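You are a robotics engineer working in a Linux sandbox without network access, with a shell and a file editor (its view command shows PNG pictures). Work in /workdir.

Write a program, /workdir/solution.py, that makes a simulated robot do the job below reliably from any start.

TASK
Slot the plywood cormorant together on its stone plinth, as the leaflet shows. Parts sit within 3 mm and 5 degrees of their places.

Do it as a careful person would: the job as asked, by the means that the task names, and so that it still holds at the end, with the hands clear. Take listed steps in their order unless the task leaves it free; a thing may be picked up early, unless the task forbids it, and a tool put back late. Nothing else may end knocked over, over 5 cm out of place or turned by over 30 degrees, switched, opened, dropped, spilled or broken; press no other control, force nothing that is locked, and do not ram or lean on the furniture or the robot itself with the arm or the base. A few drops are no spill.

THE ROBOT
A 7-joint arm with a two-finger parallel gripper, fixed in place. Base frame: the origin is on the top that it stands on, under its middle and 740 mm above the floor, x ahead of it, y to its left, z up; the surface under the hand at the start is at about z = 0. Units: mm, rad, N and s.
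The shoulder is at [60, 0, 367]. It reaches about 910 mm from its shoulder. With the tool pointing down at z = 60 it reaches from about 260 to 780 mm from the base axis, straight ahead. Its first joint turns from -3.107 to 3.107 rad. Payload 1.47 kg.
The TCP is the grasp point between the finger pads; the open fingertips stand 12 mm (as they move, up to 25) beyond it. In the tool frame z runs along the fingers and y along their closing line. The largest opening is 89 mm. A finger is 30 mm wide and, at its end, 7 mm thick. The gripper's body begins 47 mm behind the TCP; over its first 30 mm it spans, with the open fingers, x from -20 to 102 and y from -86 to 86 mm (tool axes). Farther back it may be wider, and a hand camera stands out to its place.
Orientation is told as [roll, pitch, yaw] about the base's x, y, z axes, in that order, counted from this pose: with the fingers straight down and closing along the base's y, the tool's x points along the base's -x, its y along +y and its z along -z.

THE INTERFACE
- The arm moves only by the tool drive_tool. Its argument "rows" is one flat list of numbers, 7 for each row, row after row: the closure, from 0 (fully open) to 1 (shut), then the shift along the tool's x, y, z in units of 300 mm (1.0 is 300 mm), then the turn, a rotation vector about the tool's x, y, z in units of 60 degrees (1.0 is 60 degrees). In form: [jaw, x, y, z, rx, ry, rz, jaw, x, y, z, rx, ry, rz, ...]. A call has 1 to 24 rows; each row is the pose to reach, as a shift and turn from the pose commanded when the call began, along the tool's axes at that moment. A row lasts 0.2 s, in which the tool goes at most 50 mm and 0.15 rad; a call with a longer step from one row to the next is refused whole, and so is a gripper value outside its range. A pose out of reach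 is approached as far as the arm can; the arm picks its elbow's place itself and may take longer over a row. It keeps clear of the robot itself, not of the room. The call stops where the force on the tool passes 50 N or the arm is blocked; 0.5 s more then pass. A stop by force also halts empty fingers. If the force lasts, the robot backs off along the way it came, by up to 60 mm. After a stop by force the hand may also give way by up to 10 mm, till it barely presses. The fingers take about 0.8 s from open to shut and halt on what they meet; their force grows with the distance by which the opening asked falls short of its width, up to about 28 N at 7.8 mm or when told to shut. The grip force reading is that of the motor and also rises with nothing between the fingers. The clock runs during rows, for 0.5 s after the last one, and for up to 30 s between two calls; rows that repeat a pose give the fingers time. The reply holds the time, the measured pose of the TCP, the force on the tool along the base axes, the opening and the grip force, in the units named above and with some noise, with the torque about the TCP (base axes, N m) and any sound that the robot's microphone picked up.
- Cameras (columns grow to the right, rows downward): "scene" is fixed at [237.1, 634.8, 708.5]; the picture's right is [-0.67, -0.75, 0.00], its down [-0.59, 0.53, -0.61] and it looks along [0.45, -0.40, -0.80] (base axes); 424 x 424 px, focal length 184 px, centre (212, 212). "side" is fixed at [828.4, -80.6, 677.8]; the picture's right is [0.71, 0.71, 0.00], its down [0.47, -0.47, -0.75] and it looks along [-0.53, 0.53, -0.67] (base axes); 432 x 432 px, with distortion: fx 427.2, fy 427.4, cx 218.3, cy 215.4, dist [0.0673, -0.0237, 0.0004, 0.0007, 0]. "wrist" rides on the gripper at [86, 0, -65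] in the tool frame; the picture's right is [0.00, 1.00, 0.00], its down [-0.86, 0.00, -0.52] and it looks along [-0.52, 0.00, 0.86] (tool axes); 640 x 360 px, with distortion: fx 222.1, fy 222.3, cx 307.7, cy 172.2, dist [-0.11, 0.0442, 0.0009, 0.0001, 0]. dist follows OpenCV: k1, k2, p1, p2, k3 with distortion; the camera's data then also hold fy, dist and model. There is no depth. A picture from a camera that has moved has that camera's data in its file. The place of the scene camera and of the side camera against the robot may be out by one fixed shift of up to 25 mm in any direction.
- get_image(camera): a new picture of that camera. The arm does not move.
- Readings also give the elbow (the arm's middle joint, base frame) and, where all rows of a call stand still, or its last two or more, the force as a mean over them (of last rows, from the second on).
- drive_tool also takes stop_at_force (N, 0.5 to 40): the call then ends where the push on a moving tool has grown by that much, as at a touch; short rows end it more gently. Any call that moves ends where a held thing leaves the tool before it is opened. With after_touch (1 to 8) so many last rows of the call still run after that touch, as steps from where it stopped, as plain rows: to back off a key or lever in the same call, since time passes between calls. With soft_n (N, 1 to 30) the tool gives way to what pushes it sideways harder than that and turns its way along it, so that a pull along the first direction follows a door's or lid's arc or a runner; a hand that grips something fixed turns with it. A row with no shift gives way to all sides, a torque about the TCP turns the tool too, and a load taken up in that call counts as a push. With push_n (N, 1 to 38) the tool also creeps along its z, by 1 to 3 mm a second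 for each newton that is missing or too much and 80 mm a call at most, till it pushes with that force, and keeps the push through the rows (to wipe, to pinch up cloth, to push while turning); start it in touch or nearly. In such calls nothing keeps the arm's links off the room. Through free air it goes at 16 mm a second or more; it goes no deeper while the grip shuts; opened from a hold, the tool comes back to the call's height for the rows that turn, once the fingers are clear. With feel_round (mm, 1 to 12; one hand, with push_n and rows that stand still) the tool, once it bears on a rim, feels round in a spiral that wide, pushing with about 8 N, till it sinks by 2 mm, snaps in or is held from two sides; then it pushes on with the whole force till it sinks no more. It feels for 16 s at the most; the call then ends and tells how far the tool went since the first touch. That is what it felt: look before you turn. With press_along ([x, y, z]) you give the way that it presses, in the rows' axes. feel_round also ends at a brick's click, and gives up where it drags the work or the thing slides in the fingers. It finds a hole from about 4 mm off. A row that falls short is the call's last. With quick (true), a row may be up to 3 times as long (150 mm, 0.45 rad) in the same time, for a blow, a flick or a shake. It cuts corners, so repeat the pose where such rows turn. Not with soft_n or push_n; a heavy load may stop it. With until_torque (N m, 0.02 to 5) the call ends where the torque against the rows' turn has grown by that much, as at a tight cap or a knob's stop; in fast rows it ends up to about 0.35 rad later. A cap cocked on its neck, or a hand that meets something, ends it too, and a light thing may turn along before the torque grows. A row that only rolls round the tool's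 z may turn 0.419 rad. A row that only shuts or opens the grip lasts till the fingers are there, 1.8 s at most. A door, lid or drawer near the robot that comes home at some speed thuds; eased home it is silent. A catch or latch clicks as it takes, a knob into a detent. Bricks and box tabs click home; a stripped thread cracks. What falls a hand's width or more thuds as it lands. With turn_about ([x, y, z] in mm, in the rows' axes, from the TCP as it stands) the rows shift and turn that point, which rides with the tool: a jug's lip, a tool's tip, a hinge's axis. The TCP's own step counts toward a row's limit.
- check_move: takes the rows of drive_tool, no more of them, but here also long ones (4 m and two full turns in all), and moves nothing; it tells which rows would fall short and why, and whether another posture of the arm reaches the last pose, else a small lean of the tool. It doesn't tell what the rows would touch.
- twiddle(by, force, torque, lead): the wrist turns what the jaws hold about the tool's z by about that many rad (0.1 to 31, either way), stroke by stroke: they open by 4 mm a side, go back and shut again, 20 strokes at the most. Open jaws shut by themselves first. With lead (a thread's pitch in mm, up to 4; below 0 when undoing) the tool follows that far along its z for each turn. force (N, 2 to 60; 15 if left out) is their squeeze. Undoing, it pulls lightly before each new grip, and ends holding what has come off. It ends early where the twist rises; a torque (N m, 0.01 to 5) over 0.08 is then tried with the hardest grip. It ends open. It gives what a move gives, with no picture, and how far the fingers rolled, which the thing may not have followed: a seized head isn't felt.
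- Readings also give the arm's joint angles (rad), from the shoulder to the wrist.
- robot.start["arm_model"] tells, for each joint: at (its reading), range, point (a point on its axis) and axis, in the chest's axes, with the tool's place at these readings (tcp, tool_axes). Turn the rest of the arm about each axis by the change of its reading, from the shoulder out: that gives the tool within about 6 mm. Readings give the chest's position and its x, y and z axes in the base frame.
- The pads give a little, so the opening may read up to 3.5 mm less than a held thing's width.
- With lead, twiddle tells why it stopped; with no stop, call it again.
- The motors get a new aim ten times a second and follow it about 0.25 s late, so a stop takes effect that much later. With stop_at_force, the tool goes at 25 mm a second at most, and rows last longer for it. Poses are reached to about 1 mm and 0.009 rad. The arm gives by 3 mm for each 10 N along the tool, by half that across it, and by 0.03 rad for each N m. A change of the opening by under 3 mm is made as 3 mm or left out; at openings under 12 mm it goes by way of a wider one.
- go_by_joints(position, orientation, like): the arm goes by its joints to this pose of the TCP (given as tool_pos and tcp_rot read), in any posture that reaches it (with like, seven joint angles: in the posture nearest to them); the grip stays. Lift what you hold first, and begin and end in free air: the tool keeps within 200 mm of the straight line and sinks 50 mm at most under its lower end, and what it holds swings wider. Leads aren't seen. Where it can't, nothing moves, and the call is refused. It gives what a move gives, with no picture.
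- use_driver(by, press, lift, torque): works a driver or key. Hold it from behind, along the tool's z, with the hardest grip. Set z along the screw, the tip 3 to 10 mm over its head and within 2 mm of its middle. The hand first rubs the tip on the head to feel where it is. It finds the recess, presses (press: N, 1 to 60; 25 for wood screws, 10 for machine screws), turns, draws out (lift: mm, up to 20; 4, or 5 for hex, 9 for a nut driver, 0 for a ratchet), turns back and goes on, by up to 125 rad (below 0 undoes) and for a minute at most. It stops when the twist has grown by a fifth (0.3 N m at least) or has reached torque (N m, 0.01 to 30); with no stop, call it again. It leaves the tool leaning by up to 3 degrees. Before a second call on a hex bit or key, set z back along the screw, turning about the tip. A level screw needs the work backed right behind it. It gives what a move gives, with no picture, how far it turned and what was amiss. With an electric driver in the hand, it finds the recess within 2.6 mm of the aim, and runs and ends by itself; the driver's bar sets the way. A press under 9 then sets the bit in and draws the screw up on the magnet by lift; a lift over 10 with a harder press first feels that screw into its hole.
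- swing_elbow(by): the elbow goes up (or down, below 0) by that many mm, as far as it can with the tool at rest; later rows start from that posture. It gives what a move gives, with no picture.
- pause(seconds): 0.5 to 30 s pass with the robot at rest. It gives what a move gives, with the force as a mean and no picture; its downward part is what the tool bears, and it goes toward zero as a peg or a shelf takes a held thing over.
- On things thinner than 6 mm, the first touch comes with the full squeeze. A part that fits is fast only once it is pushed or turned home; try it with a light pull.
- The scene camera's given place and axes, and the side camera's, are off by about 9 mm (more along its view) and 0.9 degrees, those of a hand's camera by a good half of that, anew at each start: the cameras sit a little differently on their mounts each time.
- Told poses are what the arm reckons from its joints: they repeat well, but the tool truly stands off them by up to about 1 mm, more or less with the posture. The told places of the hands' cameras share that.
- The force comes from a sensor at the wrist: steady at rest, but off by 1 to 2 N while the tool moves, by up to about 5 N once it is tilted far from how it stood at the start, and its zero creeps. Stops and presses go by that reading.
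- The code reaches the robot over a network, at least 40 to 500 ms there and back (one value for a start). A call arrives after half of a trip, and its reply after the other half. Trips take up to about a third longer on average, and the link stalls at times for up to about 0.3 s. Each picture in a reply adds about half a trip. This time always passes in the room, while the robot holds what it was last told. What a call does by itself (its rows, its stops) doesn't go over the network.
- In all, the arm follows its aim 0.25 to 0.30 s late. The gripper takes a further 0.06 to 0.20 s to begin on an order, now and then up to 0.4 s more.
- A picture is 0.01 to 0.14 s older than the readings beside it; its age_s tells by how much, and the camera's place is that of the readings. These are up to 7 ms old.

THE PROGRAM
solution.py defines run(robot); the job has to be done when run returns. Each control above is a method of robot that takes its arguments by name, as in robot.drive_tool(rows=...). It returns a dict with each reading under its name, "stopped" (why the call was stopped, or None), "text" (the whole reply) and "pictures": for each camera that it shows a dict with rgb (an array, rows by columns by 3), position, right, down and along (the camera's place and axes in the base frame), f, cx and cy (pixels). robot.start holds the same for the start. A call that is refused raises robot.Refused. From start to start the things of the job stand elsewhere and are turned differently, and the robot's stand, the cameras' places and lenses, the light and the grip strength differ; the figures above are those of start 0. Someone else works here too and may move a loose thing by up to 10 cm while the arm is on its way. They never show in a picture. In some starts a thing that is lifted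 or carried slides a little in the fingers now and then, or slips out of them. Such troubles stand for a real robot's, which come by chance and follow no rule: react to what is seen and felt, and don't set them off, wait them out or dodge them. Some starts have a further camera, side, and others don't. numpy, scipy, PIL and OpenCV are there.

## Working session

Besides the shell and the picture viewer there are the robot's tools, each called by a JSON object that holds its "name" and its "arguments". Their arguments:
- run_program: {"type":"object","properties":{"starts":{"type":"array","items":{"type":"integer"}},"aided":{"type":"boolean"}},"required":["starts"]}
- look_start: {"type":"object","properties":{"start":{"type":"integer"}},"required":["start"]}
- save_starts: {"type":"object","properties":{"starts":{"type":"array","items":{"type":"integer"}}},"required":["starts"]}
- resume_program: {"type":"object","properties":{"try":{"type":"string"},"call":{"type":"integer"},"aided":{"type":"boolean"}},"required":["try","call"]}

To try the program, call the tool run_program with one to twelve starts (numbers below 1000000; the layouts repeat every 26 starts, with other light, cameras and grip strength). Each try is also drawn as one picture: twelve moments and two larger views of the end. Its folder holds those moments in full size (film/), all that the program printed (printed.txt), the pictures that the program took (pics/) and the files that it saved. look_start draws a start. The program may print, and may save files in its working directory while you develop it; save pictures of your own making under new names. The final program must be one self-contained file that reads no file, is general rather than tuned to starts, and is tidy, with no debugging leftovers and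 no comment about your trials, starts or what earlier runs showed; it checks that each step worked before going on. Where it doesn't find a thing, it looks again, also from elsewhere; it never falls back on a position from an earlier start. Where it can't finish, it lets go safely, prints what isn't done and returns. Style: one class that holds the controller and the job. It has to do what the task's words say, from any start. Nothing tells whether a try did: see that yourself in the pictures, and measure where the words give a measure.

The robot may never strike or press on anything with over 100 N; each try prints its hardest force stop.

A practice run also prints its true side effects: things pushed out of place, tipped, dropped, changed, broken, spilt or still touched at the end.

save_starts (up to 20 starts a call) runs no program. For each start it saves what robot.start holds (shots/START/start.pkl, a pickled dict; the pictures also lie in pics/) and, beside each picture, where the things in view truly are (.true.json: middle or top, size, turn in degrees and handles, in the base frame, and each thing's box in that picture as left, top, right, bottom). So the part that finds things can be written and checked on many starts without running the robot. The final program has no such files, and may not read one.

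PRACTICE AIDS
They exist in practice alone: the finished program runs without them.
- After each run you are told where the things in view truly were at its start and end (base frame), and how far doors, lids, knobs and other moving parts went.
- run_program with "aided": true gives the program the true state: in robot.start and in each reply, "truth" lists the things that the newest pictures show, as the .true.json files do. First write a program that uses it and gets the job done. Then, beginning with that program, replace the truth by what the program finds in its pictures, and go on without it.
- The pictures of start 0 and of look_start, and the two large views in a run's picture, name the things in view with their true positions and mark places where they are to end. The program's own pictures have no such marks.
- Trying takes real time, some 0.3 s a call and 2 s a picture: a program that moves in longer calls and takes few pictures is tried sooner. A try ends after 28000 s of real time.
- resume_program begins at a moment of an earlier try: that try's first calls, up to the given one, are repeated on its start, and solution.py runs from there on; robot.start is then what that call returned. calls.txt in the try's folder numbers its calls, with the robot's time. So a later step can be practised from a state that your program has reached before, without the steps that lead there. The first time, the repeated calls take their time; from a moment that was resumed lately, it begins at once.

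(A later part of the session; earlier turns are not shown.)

```bash
cd /workdir && wc -l src/*.py dev/*.py && cat src/a_geometry.py src/b_shapes.py src/b2_solids.py
```

```text
    74 src/a_geometry.py
   125 src/b2_solids.py
    18 src/b3_paint.py
    46 src/b4_grips.py
    82 src/b_shapes.py
   155 src/c_motion.py
   219 src/d_vision.py
   383 src/e_job.py
    40 dev/base.py
     5 dev/build.py
    21 dev/cal0.py
    49 dev/cal1.py
    15 dev/col.py
    17 dev/e1.py
    34 dev/e2.py
    30 dev/e3.py
    19 dev/faces.py
    75 dev/h.py
    30 dev/lib.py
    19 dev/off.py
     5 dev/shapes.py
    10 dev/sheet.py
    93 dev/survey.py
     5 dev/t1.py
    26 dev/t2.py
    11 dev/t3.py
    14 dev/t4.py
     7 dev/t5.py
    22 dev/t6.py
    14 dev/t7.py
    22 dev/t8.py
   182 dev/v1.py
   184 dev/v2.py
    48 dev/vis.py
  2099 total
"""Slots the plywood cormorant together on its stone plinth.

Lengths are in mm. Poses are 4 x 4 matrices in the base frame. A flat part has
x along its face, y through its thickness and z up from its lower edge.
"""
import itertools
from collections import Counter
from types import SimpleNamespace

import cv2
import numpy as np
from scipy.ndimage import gaussian_filter1d, label
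from scipy.optimize import least_squares
from scipy.spatial import cKDTree
from scipy.spatial.transform import Rotation

X, Y, Z = np.eye(3)
inv, norm = np.linalg.inv, np.linalg.norm


def frame(rotation=np.eye(3), origin=(0, 0, 0)):
    pose = np.eye(4)
    pose[:3, :3], pose[:3, 3] = rotation, origin
    return pose


def shift(offset):
    return frame(origin=offset)


def spin(vector):
    return frame(cv2.Rodrigues(np.array(vector, float))[0])


def turn(axis, degrees):
    return spin(axis * np.radians(degrees))


def nudge(change):
    """A small move, given in mm along and degrees about x, y and z."""
    return shift(change[:3]) @ spin(np.radians(change[3:6]))


def rotation_vector(pose):
    return Rotation.from_matrix(pose[:3, :3]).as_rotvec()


def apply(pose, points):
    return np.asarray(points, float) @ pose[:3, :3].T + pose[:3, 3]


def heading(pose):
    return np.degrees(np.arctan2(pose[1, 0], pose[0, 0]))


def difference(first, second):
    """The distance in mm and the angle in degrees between two poses."""
    return norm(first[:3, 3] - second[:3, 3]), np.degrees(norm(rotation_vector(inv(first) @ second)))


def unit(vectors):
    return vectors / (norm(vectors, axis=-1, keepdims=True) + 1e-9)


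def soften(misses):
    """Shrinks large misses so that outliers barely count in a least-squares fit."""
    return np.sign(misses) * np.sqrt(np.log1p(misses ** 2))


def wrap(angle):
    return (angle + np.pi) % (2 * np.pi) - np.pi


DOWN = turn(Y, 180)


def slot(x, first_mouth, last_mouth, root):
    return [(x + 3.25, first_mouth), (x + 3.25, root), (x - 3.25, root), (x - 3.25, last_mouth)]


def mirrored(half):
    return half + [(-x, z) for x, z in half[::-1] if x]


def rib(width, height, notched=False):
    def arc(first, last, count):
        return [(width / 2 * np.cos(t), height / 2 * (1 + np.sin(t))) for t in np.linspace(first, last, count)]

    half = [(3.25, height / 2 - 2)]
    if notched:
        half += arc(-np.arccos(6.5 / width), np.arccos(42.5 / width), 14)
        half += [(21.25, height / 2 + 6), (14.75, height / 2 + 6), (14.75, height - 8), (12, height - 2.5)]
        half += [(6, height - 0.6)]
    else:
        half += arc(-np.arccos(6.5 / width), np.pi / 2, 19)[:-1]
    return mirrored(half + [(0, height)])


# The kit, in the leaflet's order of assembly. Outlines run counterclockwise.
RIB_SLOTS = dict(white=46, yellow=19, orange=-8, red=-35, brown=-62, tail=-92)
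WING = ([(-30, 0)] + [corner for x in (-17, 10, 37) for corner in slot(x, 0, 0, 14)[::-1]]
        + [(50, 0), (52, 21), (47, 46), (33, 65), (10, 79), (-24, 90), (-52, 92), (-39, 81.5), (-52, 76.5),
           (-37, 66.5), (-48, 60.5), (-33, 51.5), (-43, 43.5), (-29, 36.5), (-34, 28), (-30, 22)])
OUTLINES = dict(
    wave=([(-75, 0), (75, 0)]
          + [(crest + x, z) for crest in (50, 0, -50)
             for x, z in ((25, 24), (16, 25), (8, 29), (0, 36), (-8, 29), (-16, 25))] + [(-75, 24)]),
    body=([(-30, 0), (30, 0), (30, 23.5), (14, 33), (14, 51), (32, 52.8), (45, 55.2), (58, 59.7), (70, 66.2),
           (79, 74), (85, 83), (87, 92), (86.5, 104), (83.5, 117), (79.5, 129), (78.5, 138), (82, 144.5),
           (92, 146.5), (110, 148.5), (124, 148.5), (130, 147), (131.5, 150), (127, 155), (113, 160), (96, 165),
           (84, 166.3), (74, 163.5), (66, 156), (60.5, 145), (60, 133), (62, 121), (64, 110), (63, 102.5), (57, 99)]
          + slot(46, 98.5, 100.5, 78) + slot(19, 103.5, 104, 78) + slot(-8, 104.5, 104.3, 78)
          + slot(-35, 102.3, 101, 78) + slot(-62, 96, 94.5, 78) + slot(-92, 90, 89, 78)
          + [(-106, 86.5), (-116, 83), (-122, 77.5), (-119, 72.5), (-108, 69), (-85, 65.3), (-60, 60.3),
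             (-38, 54.5), (-14, 51), (-14, 33), (-30, 23.5)]),
    white=rib(46, 43),
    yellow=rib(60, 52, notched=True),
    orange=rib(66, 56, notched=True),
    red=rib(60, 50, notched=True),
    brown=rib(42, 37),
    tail=mirrored([(3.25, 16), (3.25, 0), (13, 0), (16, 17), (27, 38.5), (22, 48), (15.5, 52), (9, 47.5), (0, 49)]),
    wing1=WING,
    wing2=WING,
)
PARTS = list(OUTLINES)
OUTLINES.update(plinth=[(-100, 0), (100, 0), (100, 30), (-100, 30)])
BOARD, RAIL_HEIGHT = (370, 150, 12), 11


def joint(base, seat, entry, play, push, hold=None):
    """How a part goes into a slot.

    seat is its pose on the base, entry the height over that at which they first meet, play the height from
    which it slides home by itself, push the force (N) that it may take and hold the fingertips' place (x, z).
    """
    return SimpleNamespace(base=base, seat=seat, entry=entry, play=play, push=push, hold=hold)


def rib_seat(name, height):
    return shift((RIB_SLOTS[name], 0, height)) @ turn(Z, -90)


JOINTS = dict(
    wave=joint('plinth', shift((0, -35.5, 20)), 10, 6.5, 9, (0, 20)),
    body=joint('plinth', shift((0, 6.5, 12)), 18, 9, 10, (5, 78)),
    white=joint('body', rib_seat('white', 58.5), 43, 13, 4, (22, 13.5)),
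    yellow=joint('body', rib_seat('yellow', 54), 51, 19, 5, (0, 37)),
    orange=joint('body', rib_seat('orange', 52), 53, 19, 5, (0, 41)),
    red=joint('body', rib_seat('red', 55), 48, 19, 5, (0, 35)),
    brown=joint('body', rib_seat('brown', 61.5), 35, 14, 4, (0, 25)),
    tail=joint('body', rib_seat('tail', 62), 29, 9, 4, (0, 33)),
    wing1=joint('orange', inv(rib_seat('orange', 52)) @ shift((-18, 18, 72)), 33, 8, 5, (-8, 54)),
    wing2=joint('orange', inv(rib_seat('orange', 52)) @ shift((-18, -18, 72)), 33, 8, 5, (-8, 54)),
)
INTO_RACK = joint('board', None, RAIL_HEIGHT, 6, 4)
ONTO_BOARD = joint('board', None, 10, 15, 4)


def solid(outline, thickness):
    """A flat shape's box, a map of the depth inside its outline, and points on its faces and edges.

    Each edge point comes with the edge's direction and the normals of the two faces that meet there.
    """
    corners = np.insert(np.array(outline, float), 1, 0, axis=1)
    sides = np.roll(corners, -1, axis=0) - corners
    normals = unit(np.cross(Y, sides))
    half = Y * thickness / 2
    edges = []
    for corner, side, normal, before in zip(corners, sides, normals, np.roll(normals, 1, axis=0)):
        for part, sign in itertools.product(midpoints(norm(side) / 3), (1, -1)):
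            edges.append((corner + part * side + sign * half, unit(side), normal, sign * Y))
        if before @ side < 0:
            edges += [(corner + (2 * part - 1) * half, Y, normal, before) for part in midpoints(thickness / 3)]
    box = np.array([corners.min(0) - half, corners.max(0) + half])
    origin = np.floor(box[0, ::2]) - 10
    mask = np.zeros((box[1, ::2] - origin + 10).astype(int)[::-1], np.uint8)
    cv2.fillPoly(mask, [np.round((corners[:, ::2] - origin) * 16).astype(np.int32)], 1, shift=4)
    depth = cv2.distanceTransform(mask, cv2.DIST_L2, 3) - cv2.distanceTransform(1 - mask, cv2.DIST_L2, 3)
    inner = np.insert(np.argwhere(mask[::5, ::5])[:, ::-1] * 5 + origin, 1, 0, axis=1)
    edges = np.array(edges)
    cloud = np.vstack([edges[:, 0], inner - half, inner + half])
    rim = edges[edges[:, 3, 1] > 0.9]
    return SimpleNamespace(box=box, origin=origin, depth=depth, inner=inner, edges=edges, cloud=cloud,
                           rim=rim[:, 0] - half, normals=rim[:, 2], centre=inner.mean(0))


def midpoints(count):
    count = max(1, round(count))
    return (np.arange(count) + 0.5) / count


def plan_grid(pose, half_length, half_width, step):
    """A rectangular grid of points in a pose's x-y plane."""
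    x, y = np.meshgrid(np.arange(-half_length, half_length + 1, step), np.arange(-half_width, half_width + 1, step))
    return apply(pose, np.stack([x, y, 0 * x], -1))


def match_plan(plan, grid, pattern, radius, yaws):
    """Finds a pattern in a plan view over a square grid. Gives the correlation and the pattern's pose.

    pattern(x, y) tells where it is bright and where it counts; radius is its size in cells of the grid.
    """
    step, best = norm(grid[0, 1] - grid[0, 0]), (-1, None)
    for yaw in yaws:
        x, y, _ = np.moveaxis(plan_grid(turn(Z, -yaw), radius * step, radius * step, step), -1, 0)
        bright, counts = (np.float32(layer) for layer in pattern(x, y))
        scores = cv2.matchTemplate(np.float32(plan), cv2.GaussianBlur(bright, (0, 0), 1), cv2.TM_CCOEFF_NORMED,
                                   mask=counts)
        scores = np.where(abs(scores) < 1, scores, 0)
        row, column = np.unravel_index(scores.argmax(), scores.shape)
        if scores[row, column] > best[0]:
            best = scores[row, column], shift(grid[row + radius, column + radius]) @ turn(Z, yaw)
    return best


def lookup(image, places):
    """Interpolates an image at an array of (column, row) places with at least two axes before the last."""
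    places = places.astype(np.float32)
    flat = places.reshape(-1, places.shape[-2], 2)
    values = cv2.remap(image, flat, None, cv2.INTER_LINEAR, borderMode=cv2.BORDER_REPLICATE)
    return values.reshape(places.shape[:-1] + image.shape[2:])


def box_crossing(box, start, rays):
    """Where rays enter and leave a box, as fractions of their lengths."""
    hits = (box[:, None] - start) / np.where(abs(rays) < 1e-6, 1e-6, rays)
    return np.maximum(hits.min(0).max(1), 0), np.minimum(hits.max(0).min(1), 1)


SOLIDS = {name: solid(outline, 103 if name == 'plinth' else 6) for name, outline in OUTLINES.items()}


def fingertip(opening):
    """How far the fingertips stand beyond the TCP."""
    return np.sqrt(55 ** 2 - (opening / 2 - 9) ** 2) - 30


def hand_boxes(opening):
    """Boxes around the fingers and the palm, in tool axes."""
    tip, half = fingertip(opening), opening / 2
    finger = np.array([[(-15, half, tip - 22), (15, half + 7, tip)],
                       [(-15, half, tip - 48), (15, half + 12, tip - 22)],
                       [(-16, half, tip - 70), (16, half + 20, tip - 42)],
                       [(-12, half, tip - 100), (12, half + 42, tip - 52)]])
    return np.vstack([finger, np.sort(finger * (1, -1, 1), axis=1), [[(-20, -45, -77), (20, 45, -47)]]])


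WRIST_BOXES = np.array([[(-38, -55, -260), (38, 55, -77)], [(-62, -22, -140), (-35, 22, -88)],
                        [(68, -22, -105), (118, 22, -55)], [(35, -10, -150), (90, 10, -85)],
                        [(-80, -80, -310), (80, 80, -200)]])
CAMERA = np.array([86, 0, -65])
STROKE = 89


def box_corners(boxes):
    return np.array([corner for box in boxes for corner in itertools.product(*box.T)])


def box_gap(boxes, points):
    """The least distance from points to boxes, up to 30 mm; below 0 where a point is inside."""
    points = points[((points > boxes.min((0, 1)) - 30) & (points < boxes.max((0, 1)) + 30)).all(1)]
    beyond = np.maximum(boxes[:, :1] - points, points - boxes[:, 1:])
    return (norm(np.maximum(beyond, 0), axis=2) + np.minimum(beyond.max(2), 0)).min(initial=30)


def path(start, end, step):
    """Poses at even steps along a straight line."""
    offset, twist = end[:3, 3] - start[:3, 3], rotation_vector(inv(start) @ end)
    count = int(np.ceil(max(norm(offset) / step, norm(twist) / 0.1, 1)))
    return [shift(part * offset) @ start @ spin(part * twist) for part in np.arange(1, count + 1) / count]


def viewpoint(target, distance, yaw, pitch=0, roll=0, slant=0.3):
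    """The tool's pose from which its camera sees a point at that slant from the fingers' direction."""
    attitude = turn(Z, yaw) @ turn(X, 180) @ turn(Y, pitch) @ turn(X, roll)
    return shift(target) @ attitude @ shift(-distance * unit(Z - slant * X) - CAMERA)


def leaned_out(pose, target, degrees):
    """A pose swung about a point so that the wrist comes nearer to the robot."""
    return shift(target) @ turn(unit(np.cross(target, Z)), degrees) @ shift(-target) @ pose
```

```bash
cd /workdir && cat src/b3_paint.py src/b4_grips.py src/c_motion.py
```

```text
# Ranges of hue (degrees), saturation and value under white light; a paint may have several.
ANY_HUE = (-100, 400)
TEAL = [((162, 202), (0.33, 2), (0.08, 2))]
PAINTS = dict(
    wave=[((208, 260), (0.3, 2), (0.08, 2))],
    body=[(ANY_HUE, (-1, 0.36), (-1, 0.33))],
    white=[(ANY_HUE, (-1, 0.08), (0.45, 2)), ((0, 38), (-1, 0.29), (0.38, 2))],
    yellow=[((37, 60), (0.63, 2), (0.25, 2))],
    orange=[((18, 32), (0.68, 2), (0.36, 2))],
    red=[((-20, 15), (0.5, 2), (0.15, 2))],
    brown=[((15, 27), (0.42, 0.8), (0.1, 0.58))],
    tail=[((85, 157), (0.22, 2), (0.1, 2))],
    wing1=TEAL,
    wing2=TEAL,
    plinth=[(ANY_HUE, (-1, 0.2), (0.35, 2))],
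    board=[((24, 38), (0.3, 0.6), (0.25, 2))],
)


def flips(name):
    """The turns that leave a part looking the same."""
    return [turn(Z, 0), turn(Z, 180)] if name in RIB_SLOTS or name == 'wave' else [turn(Z, 0)]


# A grip is a cost, the tool's pose in the part's frame, and the opening before and after it.

def top_grips(name):
    """Grips on the faces that leave the part's slots and foot free."""
    x, z = JOINTS[name].hold
    best = 16 if name == 'white' else 0
    for flip, side, lean in itertools.product(flips(name)[:1 + bool(x)], (0, 180), range(-56, 57, 8)):
        tips = flip @ shift((x, 0, z + 15 * abs(np.sin(np.radians(lean))))) @ turn(Y, lean) @ turn(Z, side)
        yield 0.2 * abs(lean - best), tips @ DOWN @ shift(-fingertip(6) * Z), 16


def face_grips(name):
    """Grips on the faces from all round the rim."""
    shape = SOLIDS[name]
    for point, side, lean in itertools.product(shape.rim[::4], (0, 180), (0, -25, 25)):
        x, _, z = point - shape.centre
        tips = shift(point) @ turn(Y, np.degrees(np.arctan2(x, z)) + lean) @ turn(Z, side) @ shift(-15 * Z)
        if lookup(shape.depth, apply(tips, [[5 * Z]])[..., ::2] - shape.origin) > 4:
            yield 4 + 0.1 * abs(lean) + 0.05 * np.hypot(x, z), tips @ DOWN @ shift(-fingertip(6) * Z), 20


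def edge_grips(name):
    """Grips on opposite points of the rim. Where the tool is tilted, the fingertips' corners hold the part."""
    shape = SOLIDS[name]
    normals = unit(gaussian_filter1d(shape.normals, 1, axis=0, mode='wrap'))
    chords = shape.rim[:, None] - shape.rim
    widths, squareness = norm(chords, axis=2), (unit(chords) * normals[:, None]).sum(2)
    slopes = np.degrees(np.arccos(np.clip(np.minimum(squareness, squareness.T), -1, 1)))
    taken = set()
    for one, other in sorted(np.argwhere((slopes < 24) & (widths > 15) & (widths < 82)), key=lambda at: slopes[*at]):
        middle, across = (shape.rim[one] + shape.rim[other]) / 2, unit(chords[one, other])
        cell = (*np.round(middle / 8), *np.round(across * 3))
        if cell not in taken:
            taken.add(cell)
            cost = 0.2 * slopes[one, other] + 0.05 * norm(np.cross(shape.centre - middle, across))
            for up, tilt in itertools.product((Y, -Y), (0, -25, 25, -32, 32, -50, 50, -56, 56, -62, 62)):
                tips = frame(np.array([np.cross(up, across), across, -up]).T, middle - 2.5 * up) @ turn(Y, tilt)
                grip = tips @ shift((15 * np.sign(tilt), 0, -fingertip(widths[one, other])))
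                yield cost + 0.03 * abs(tilt), grip, min(widths[one, other] + 12, STROKE)


class Cormorant:
    """Controls the arm and builds the cormorant. A step that fails raises RuntimeError and is tried anew."""

    def __init__(self, robot):
        self.robot, self.now = robot, robot.start
        self.arm = {key: np.array(value, float) for key, value in self.now['arm_model'].items()}
        self.chest = frame(np.array(self.now['chest axes']).T, self.now['chest position'])
        self.opening = STROKE
        self.held = self.grip = None
        self.mount, self.white = np.zeros(6), np.ones(3, np.float32)
        self.ground, self.headroom = BOARD[2], 180
        self.board, self.walls, self.doubt = None, [], False
        self.poses, self.racks, self.built = {}, {}, []
        self.random = np.random.default_rng(0)

    # ---- the arm ----

    def tool(self):
        return frame(Rotation.from_euler('xyz', self.now['tcp_rot']).as_matrix(), self.now['tool_pos']) @ DOWN

    def forward(self, joints):
        """The tool's pose at these joint angles, with each joint's axis and a point on it."""
        pose, axes, points = self.chest, [], []
        for axis, point, angle in zip(self.arm['axis'], self.arm['point'], joints - self.arm['at']):
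            axes.append(pose[:3, :3] @ axis)
            points.append(apply(pose, point))
            pose = pose @ shift(point) @ spin(axis * angle) @ shift(-point)
        return pose @ frame(self.arm['tool_axes'].T, self.arm['tcp']), np.array(axes), np.array(points)

    def solve(self, goal, joints=None):
        """Joint angles for a pose, or None: those nearest to the given ones, or else with the elbow straight up."""
        fresh = joints is None
        if fresh:
            azimuth = np.arctan2(goal[1, 3], goal[0, 3] - 60)
            joints = (azimuth, 0.5, 0, 1.8, 0, 0.84, wrap(azimuth - np.radians(heading(goal))))
        joints, (low, high) = np.array(joints, float), self.arm['range'].T
        for _ in range(20):
            pose, axes, points = self.forward(joints)
            error = np.r_[goal[:3, 3] - pose[:3, 3], 300 * rotation_vector(goal @ inv(pose))]
            if norm(error) < 1:
                joints[6] = wrap(joints[6]) if fresh else joints[6]
                return joints if np.all((joints > low + 0.1) & (joints < high - 0.1)) else None
            jacobian = np.vstack([np.cross(axes, pose[:3, 3] - points).T, 300 * axes.T])
            jacobian[:, 2] *= not fresh
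            step = jacobian.T @ np.linalg.solve(jacobian @ jacobian.T + 100 * np.eye(6), error)
            joints += step * min(1, 0.6 / abs(step).max())
        return None

    def take(self, reply):
        """Keeps a reply's readings, and track of the held part."""
        self.now = reply
        if self.held:
            self.poses[self.held] = self.tool() @ inv(self.grip)
            if reply['width'] < 3 or 'left the tool' in (reply['stopped'] or ''):
                name, self.held = self.held, None
                del self.poses[name]
                raise RuntimeError(f'the {name} part slipped out of the fingers')

    def drive(self, goal, step, **options):
        """Moves the tool in a straight line, by that many mm a row. Tells whether it got there."""
        poses = path(self.tool(), goal, step)
        for first in range(0, len(poses), 23):
            batch = poses[first:first + 23]
            rows = [(1 - self.opening / STROKE, *change[:3, 3] / 300, *rotation_vector(change) * 3 / np.pi)
                    for change in inv(self.tool()) @ np.array(batch + batch[-1:])]
            self.take(self.robot.drive_tool(rows=np.ravel(rows).tolist(), **options))
            if self.now['stopped'] or difference(self.tool(), batch[-1])[0] > 4:
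                return False
        return True

    def move(self, goal, step=30, **options):
        if not self.drive(goal, step, **options):
            raise RuntimeError(f'the arm stopped short ({self.now["stopped"]})')

    def settle(self, goal):
        """Moves to a pose and corrects until the readings agree with it."""
        for _ in range(3):
            distance, angle = difference(self.tool(), goal)
            if distance > 0.5 or angle > 0.3:
                self.move(goal, 15)

    def swing(self, goal, joints):
        """Goes through free air by the joints."""
        angles = Rotation.from_matrix((goal @ DOWN)[:3, :3]).as_euler('xyz')
        self.take(self.robot.go_by_joints(position=goal[:3, 3].tolist(), orientation=angles.tolist(),
                                          like=joints.tolist()))
        if self.now['stopped']:
            raise RuntimeError(f'the arm stopped short ({self.now["stopped"]})')

    def set_fingers(self, opening):
        self.opening = opening
        change = [1 - opening / STROKE] + [0] * 6
        self.take(self.robot.drive_tool(rows=change * 2))

    # ---- keeping clear ----

    def obstacles(self, without=None):
        """Points on all that is known to stand about: parts, plinth, rails and the leaflet."""
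        clouds = [apply(pose, SOLIDS[name].cloud) for name, pose in self.poses.items() if name != without]
        if 'plinth' in self.poses:
            clouds.append(plan_grid(self.poses['plinth'] @ shift(30 * Z), 100, 50, 5))
        for name, rack in self.racks.items():
            half_length = np.ptp([x for x, z in OUTLINES[name] if z < 25]) / 2
            clouds.append(plan_grid(rack @ shift(RAIL_HEIGHT * Z), max(half_length, 35), 12, 4))
        clouds += [plan_grid(wall @ turn(X, 79) @ shift(140 * Y), 400, 140, 20) for wall in self.walls]
        return np.vstack([np.empty((0, 3))] + [cloud.reshape(-1, 3) for cloud in clouds])

    def clearance(self, tool, opening, obstacles, loaded=False):
        """The room around the hand at a pose, and around what it holds if loaded."""
        solids = [(tool, np.vstack([hand_boxes(opening), WRIST_BOXES]))]
        if loaded:
            solids.append((tool @ inv(self.grip), SOLIDS[self.held].box[None]))
        return min(min(box_gap(boxes, apply(inv(pose), obstacles)),
                       apply(pose, box_corners(boxes))[:, 2].min() - self.ground - self.headroom)
                   for pose, boxes in solids)

    def route(self, goal, opening):
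        """The lowest clear way to a pose, or None: up to one gate, by the joints to another, and down."""
        start, obstacles = self.tool(), self.obstacles(self.held)

        def clear(poses, opening):
            return all(self.clearance(pose, opening, obstacles, bool(self.held)) > 18 for pose in poses)

        def gate(end, height, opening, like=None):
            for inset in (1, 0.88, 0.76):
                pose = frame(end[:3, :3], (*end[:2, 3] * inset, max(height, end[2, 3])))
                joints = self.solve(pose, like)
                if joints is not None and clear(path(end, pose, 20)[-1 if inset == 1 else 1:], opening):
                    return pose, joints
            return None, None

        for height in np.arange(min(start[2, 3], goal[2, 3]), 460, 20):
            first, begin = gate(start, height, self.now['width'], self.now['joint angles'])
            last, end = gate(goal, height, opening)
            if first is not None and last is not None:
                count = int(abs(end - begin).max() / 0.04) + 2
                if clear((self.forward(joints)[0] for joints in np.linspace(begin, end, count)), opening):
                    return first, last, end
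        return None

    def travel(self, goal, opening):
        """Takes the hand to a pose, to arrive that far open, if there is a way. Tells whether there was."""
        route = self.solve(goal) is not None and self.route(goal, self.now['width'] if self.held else opening)
        if route:
            first, last, joints = route
            if difference(self.tool(), first)[0] > 1:
                self.move(first)
            if opening != self.opening:
                self.set_fingers(opening)
            self.swing(last, joints)
            if difference(last, goal)[0] > 1:
                self.move(goal)
        return bool(route)
```

```bash
cd /workdir && cat src/d_vision.py
```

```text
    # ---- pictures ----

    def look(self):
        """Takes a picture with the hand's camera."""
        picture = self.robot.get_image(camera='wrist')['pictures']['wrist']
        axes = Rotation.from_matrix(np.array([picture['right'], picture['down'], picture['along']]).T)
        lens = np.array([[picture['f'], 0, picture['cx']], [0, picture.get('fy', picture['f']), picture['cy']],
                         [0, 0, 1]])
        view = SimpleNamespace(rgb=picture['rgb'].astype(np.float32) / 255, lens=lens, paints={},
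                               told=frame(axes.as_matrix(), picture['position']),
                               dist=np.array(picture.get('dist', np.zeros(5)), float))
        height, width = view.rgb.shape[:2]
        pixels = np.mgrid[1.5:height:4, 1.5:width:4][::-1].transpose(1, 2, 0)
        rays = np.insert(cv2.undistortPoints(pixels.reshape(-1, 1, 2), lens, view.dist)[:, 0], 2, 1, axis=1)
        eye = inv(self.tool()) @ self.camera(view)
        clear = np.ones(len(rays), bool)
        for box in hand_boxes(self.now['width']):
            enter, leave = box_crossing(box + [[-2], [2]], eye[:3, 3], 300 * rays @ eye[:3, :3].T)
            clear &= enter >= leave
        view.clear = cv2.resize(clear.reshape(pixels.shape[:2]).astype(np.float32), (width, height))
        view.clear[:3] = view.clear[-3:] = view.clear[:, :3] = view.clear[:, -3:] = 0
        return view

    def camera(self, view):
        return view.told @ nudge(self.mount)

    def project(self, points, view):
        camera = self.camera(view)
        local = (points - camera[:3, 3]) @ camera[:3, :3]
        x, y = np.moveaxis(np.clip(local[..., :2] / np.maximum(local[..., 2:], 1), -3, 3), -1, 0)
        k1, k2, p1, p2, k3 = view.dist
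        r = x * x + y * y
        gain = 1 + r * (k1 + r * (k2 + r * k3)) + 2 * (p1 * y + p2 * x)
        return np.stack([x * gain + p2 * r, y * gain + p1 * r], -1) * view.lens.diagonal()[:2] + view.lens[:2, 2]

    def paint(self, name, view):
        """How well each pixel matches a thing's colour, from 0 to 1."""
        if name not in view.paints:
            hsv = cv2.cvtColor(cv2.GaussianBlur(view.rgb, (0, 0), 0.6) / self.white, cv2.COLOR_RGB2HSV)
            hsv[..., 0] = (hsv[..., 0] + 40) % 360 - 40
            match = 0
            for ranges in PAINTS[name]:
                low, high = np.array(ranges, np.float32).T
                margin = np.minimum(hsv - low, high - hsv) / np.float32([4, 0.08, 0.08])
                match = np.maximum(match, np.clip(margin.min(2) + 0.5, 0, 1))
            view.paints[name] = match
        return view.paints[name]

    def covered(self, name, points, view, poses):
        """Which points lie behind a known thing, or in front of one that has the same colour as the named."""
        covered = np.zeros(len(points), bool)
        for other, pose in poses.items():
            shape, eye = SOLIDS[other], apply(inv(pose), self.camera(view)[:3, 3])
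            alike = PAINTS[other] is PAINTS[name] or (name, other) == ('white', 'plinth')
            rays = (apply(inv(pose), points) - eye) * (3 if alike else 0.99)
            enter, leave = box_crossing(shape.box, eye, rays)
            near = enter < leave
            if near.any():
                stops = eye + rays[near, None] * np.linspace(enter[near], leave[near], 10).T[..., None]
                covered[near] |= (lookup(shape.depth, stops[..., ::2] - shape.origin) > 0).any(1)
        return covered

    # ---- measuring a pose from a thing's silhouette ----

    def silhouette(self, name, poses, view):
        """The visible silhouette: its points on the thing, their pixels and the outward directions there."""
        pose, edges = poses[name], SOLIDS[name].edges
        sights = apply(inv(pose), self.camera(view)[:3, 3]) - edges[:, 0]
        facing = np.einsum('nij,nj->ni', edges[:, 2:], sights) > 0
        outward = unit(np.cross(sights, edges[:, 1])) * norm(sights, axis=1)[:, None] / view.lens[0, 0]
        outward *= np.sign((outward * (edges[:, 2] + edges[:, 3])).sum(1))[:, None]
        points, ahead, beside = (apply(pose, edges[:, 0] + step) for step in (0, edges[:, 1], 2.5 * outward))
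        pixels = self.project(points, view)
        normals = unit(self.project(ahead, view) - pixels)[:, ::-1] * (1, -1)
        normals *= np.sign(((self.project(beside, view) - pixels) * normals).sum(1))[:, None]
        seen = (facing[:, 0] != facing[:, 1]) & (lookup(view.clear, pixels[:, None])[:, 0] > 0.9)
        if pose[2, 2] > 0.9:
            seen &= points[:, 2] > self.ground + RAIL_HEIGHT + 1
        seen[seen] = ~self.covered(name, beside[seen], view, poses)
        return edges[seen, 0], pixels[seen], normals[seen]

    def edges(self, name, poses, view, reach):
        """Seeks the silhouette's edge up to reach pixels from where it is expected.

        Gives the points for which it was found, where, the outward directions, and how many were sought.
        """
        points, pixels, normals = self.silhouette(name, poses, view)
        if not len(points):
            return points, pixels, normals, 0
        steps = np.arange(-reach - 4, reach + 4.1, 0.25)
        lines = pixels[:, None] + steps[:, None] * normals[:, None]
        along = normals[:, None, ::-1] * (1, -1)
        match, colour = (sum(lookup(image, lines + side * along) for side in (-1, 0, 1)) / 3
                         for image in (self.paint(name, view), view.rgb))
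        rows = np.arange(len(points))
        drop = -12 * gaussian_filter1d(match, 5, axis=1, order=1)
        rough = (drop * np.exp(-0.3 * (steps / reach) ** 2))[:, 16:-16].argmax(1) + 16
        contrast = colour[rows, rough - 7] - colour[rows, rough + 7]
        slope = -gaussian_filter1d(np.einsum('nsc,nc->ns', colour, contrast), 3, axis=1, order=1)
        fine = np.where(abs(np.arange(len(steps)) - rough[:, None]) <= 6, slope, -1).argmax(1)
        before, peak, after = (slope[rows, fine + k] for k in (-1, 0, 1))
        offset = steps[fine] + 0.125 * np.clip((after - before) / (2 * peak - before - after + 1e-9), -1, 1)
        found = (drop[rows, rough] > 0.4) & (abs(fine - rough) < 6)
        return points[found], (pixels + offset[:, None] * normals)[found], normals[found], len(points)

    def fit(self, names, views, spread, reaches=(5, 2, 1.5), pivot=None, mount=0):
        """Moves the named things as one until their silhouettes match the pictures.

        spread is how far they may be off, in mm and degrees along and about the axes of the pivot (or of the
        first thing); mount is the same for the camera on the hand. Gives the new poses and the share of the
        silhouettes that was found.
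        """
        start = {name: self.poses[name] for name in names}
        pivot = start[names[0]] if pivot is None else pivot
        scale = np.r_[spread, np.zeros(6) + mount]
        free, change = scale > 0, np.r_[np.zeros(6), self.mount]

        def moved():
            return {name: pivot @ nudge(change) @ inv(pivot) @ pose for name, pose in start.items()}

        def misses(values):
            change[free] = values
            self.mount, poses = change[6:], moved()
            return np.concatenate([((self.project(apply(poses[name], points), view) - pixels) * normals).sum(1)
                                   for name, view, points, pixels, normals, _ in found])

        for reach in reaches:
            poses, tolerance = {**self.poses, **moved()}, 0.2 * reach + 0.1
            found = [(name, view, *self.edges(name, poses, view, reach)) for name in names for view in views]
            best = least_squares(lambda values: np.r_[soften(misses(values) / tolerance), values / scale[free]],
                                 change[free], x_scale=scale[free], max_nfev=15).x
            matched = (abs(misses(best)) < 1).sum()
        return moved(), matched / max(20, sum(sought for *_, sought in found))

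    # ---- searching ----

    def likeness(self, name, points, views):
        """How well points match a thing's colour in all the pictures that show them."""
        total = count = 0
        for view in views:
            pixels = self.project(points, view)
            clear = lookup(view.clear, pixels)
            total, count = total + clear * lookup(self.paint(name, view), pixels), count + clear
        return (total / np.maximum(count, 2)) ** 2

    def vacant(self, name, points):
        """Which points are not taken up by the plinth or by the named part's twin."""
        vacant = np.ones(points.shape[:-1], bool)
        for other, pose in self.poses.items():
            if other != name and (PAINTS[other] is PAINTS[name] or other == 'plinth'):
                local, box = apply(inv(pose), points), SOLIDS[other].box + np.outer((-1, 1), (2, 12, 2))
                vacant &= ((local < box[0]) | (local > box[1])).any(-1)
        return vacant

    def search(self, name, views, area, standing):
        """Gives the likeliest poses of a part over a grid of places, standing on the board or lying anyhow."""
        shape = SOLIDS[name]
        probes = [shape.inner[lookup(shape.depth, (shape.inner[:, ::2] - shape.origin)[:, None])[:, 0] > 1.5],
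                  shape.rim - 2 * shape.normals, shape.rim + 4 * shape.normals]
        probes = [self.random.choice(points[points[:, 2] > standing * (RAIL_HEIGHT + 3) - 5], 40) for points in probes]
        row, column = np.unravel_index(shape.depth.argmax(), shape.depth.shape)
        anchor = np.insert(shape.origin + (column, row), 1, 0)
        weights = np.repeat([0.5, 0.5, -1], 40) / 40

        heights = [self.ground + anchor[2]] if standing else np.arange(3, 80, 6)
        grid = np.array([area * (1, 1, 0) + height * Z for height in heights])
        votes = self.likeness(name, grid, views) * self.vacant(name, grid)
        blobs, _ = label(votes > max(0.2, 0.5 * votes.max()))
        sizes = np.bincount(blobs.ravel(), votes.ravel())[1:]

        results = []
        for blob in np.argsort(-sizes)[:6] + 1:
            places = self.random.choice(grid[blobs == blob], 600 if standing else 3000)
            turns = Rotation.from_rotvec(np.outer(self.random.uniform(0, 2 * np.pi, len(places)), Z))
            if not standing:
                lying = np.c_[self.random.choice([-1, 1], len(places)) * np.pi / 2, np.zeros((len(places), 2))]
                leaning = self.random.normal(size=places.shape) * self.random.choice([0, 0.3, 1], (len(places), 1))
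                turns = Rotation.from_rotvec(leaning) * turns * Rotation.from_rotvec(lying)
            for step in (8, 6, 4, 3, 2, 1.5, 1, 0.7, 0):
                points = np.einsum('nij,pj->npi', turns.as_matrix(), np.vstack(probes) - anchor) + places[:, None]
                sunk = np.maximum(-3 - points[..., 2].min(1), 0)
                scores = self.likeness(name, points, views) @ weights * self.vacant(name, places) - 0.02 * sunk
                parents = np.repeat(np.argsort(-scores)[:20], 15)
                noise = self.random.normal(size=(len(parents), 6)) * step * ((1, 1, 0, 0, 0, 1) if standing else 1)
                noise[::15] = 0
                places = places[parents] + noise[:, :3]
                turns = Rotation.from_rotvec(noise[:, 3:] / norm(shape.box[1] - shape.box[0]) * 3) * turns[parents]
            results.append((scores.max(), frame(turns[0].as_matrix(), places[0]) @ shift(-anchor)))
        return sorted(results, key=lambda result: -result[0])

    def spot_plinth(self, views, middle):
        """Seeks the plinth's pale top about a place. Gives how well it matched, and the plinth's rough pose."""
        def pattern(x, y):
            face = (abs(x) < 100) & (abs(y) < 51.5)
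            for name, length in (('body', 60), ('wave', 150)):
                face &= (abs(x) > length / 2) | (abs(y - JOINTS[name].seat[1, 3]) > 3.5)
            return face, (abs(x) < 115) & (abs(y) < 66)

        top = plan_grid(shift((*middle[:2], self.ground + 30)), 600, 600, 3)
        plan = np.median([lookup(view.rgb[..., 2], self.project(top, view)) for view in views], axis=0)
        score, pose = match_plan(plan, top, pattern, 43, range(0, 360, 5))
        return score, shift(-30 * Z) @ pose

    def spot_board(self, views):
        """Gives the pose of the middle of the board's top."""
        def pattern(x, y):
            beyond = np.maximum(abs(x) - BOARD[0], abs(y) - BOARD[1])
            return beyond < 0, abs(beyond) < 30

        top = plan_grid(shift(self.poses['plinth'][:3, 3]), 640, 640, 5)
        return match_plan(self.likeness('board', top, views), top, pattern, 88, range(180))[1]

    def balance_white(self, view):
        """Takes the colour of the light from the plinth's top."""
        top = plan_grid(self.poses['plinth'] @ shift(30 * Z), 80, 40, 8)
        colours = lookup(view.rgb, self.project(top, view)).reshape(-1, 3)
        self.white = np.median(colours / (colours[:, 1:2] + 1e-3), axis=0)
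        view.paints.clear()
```

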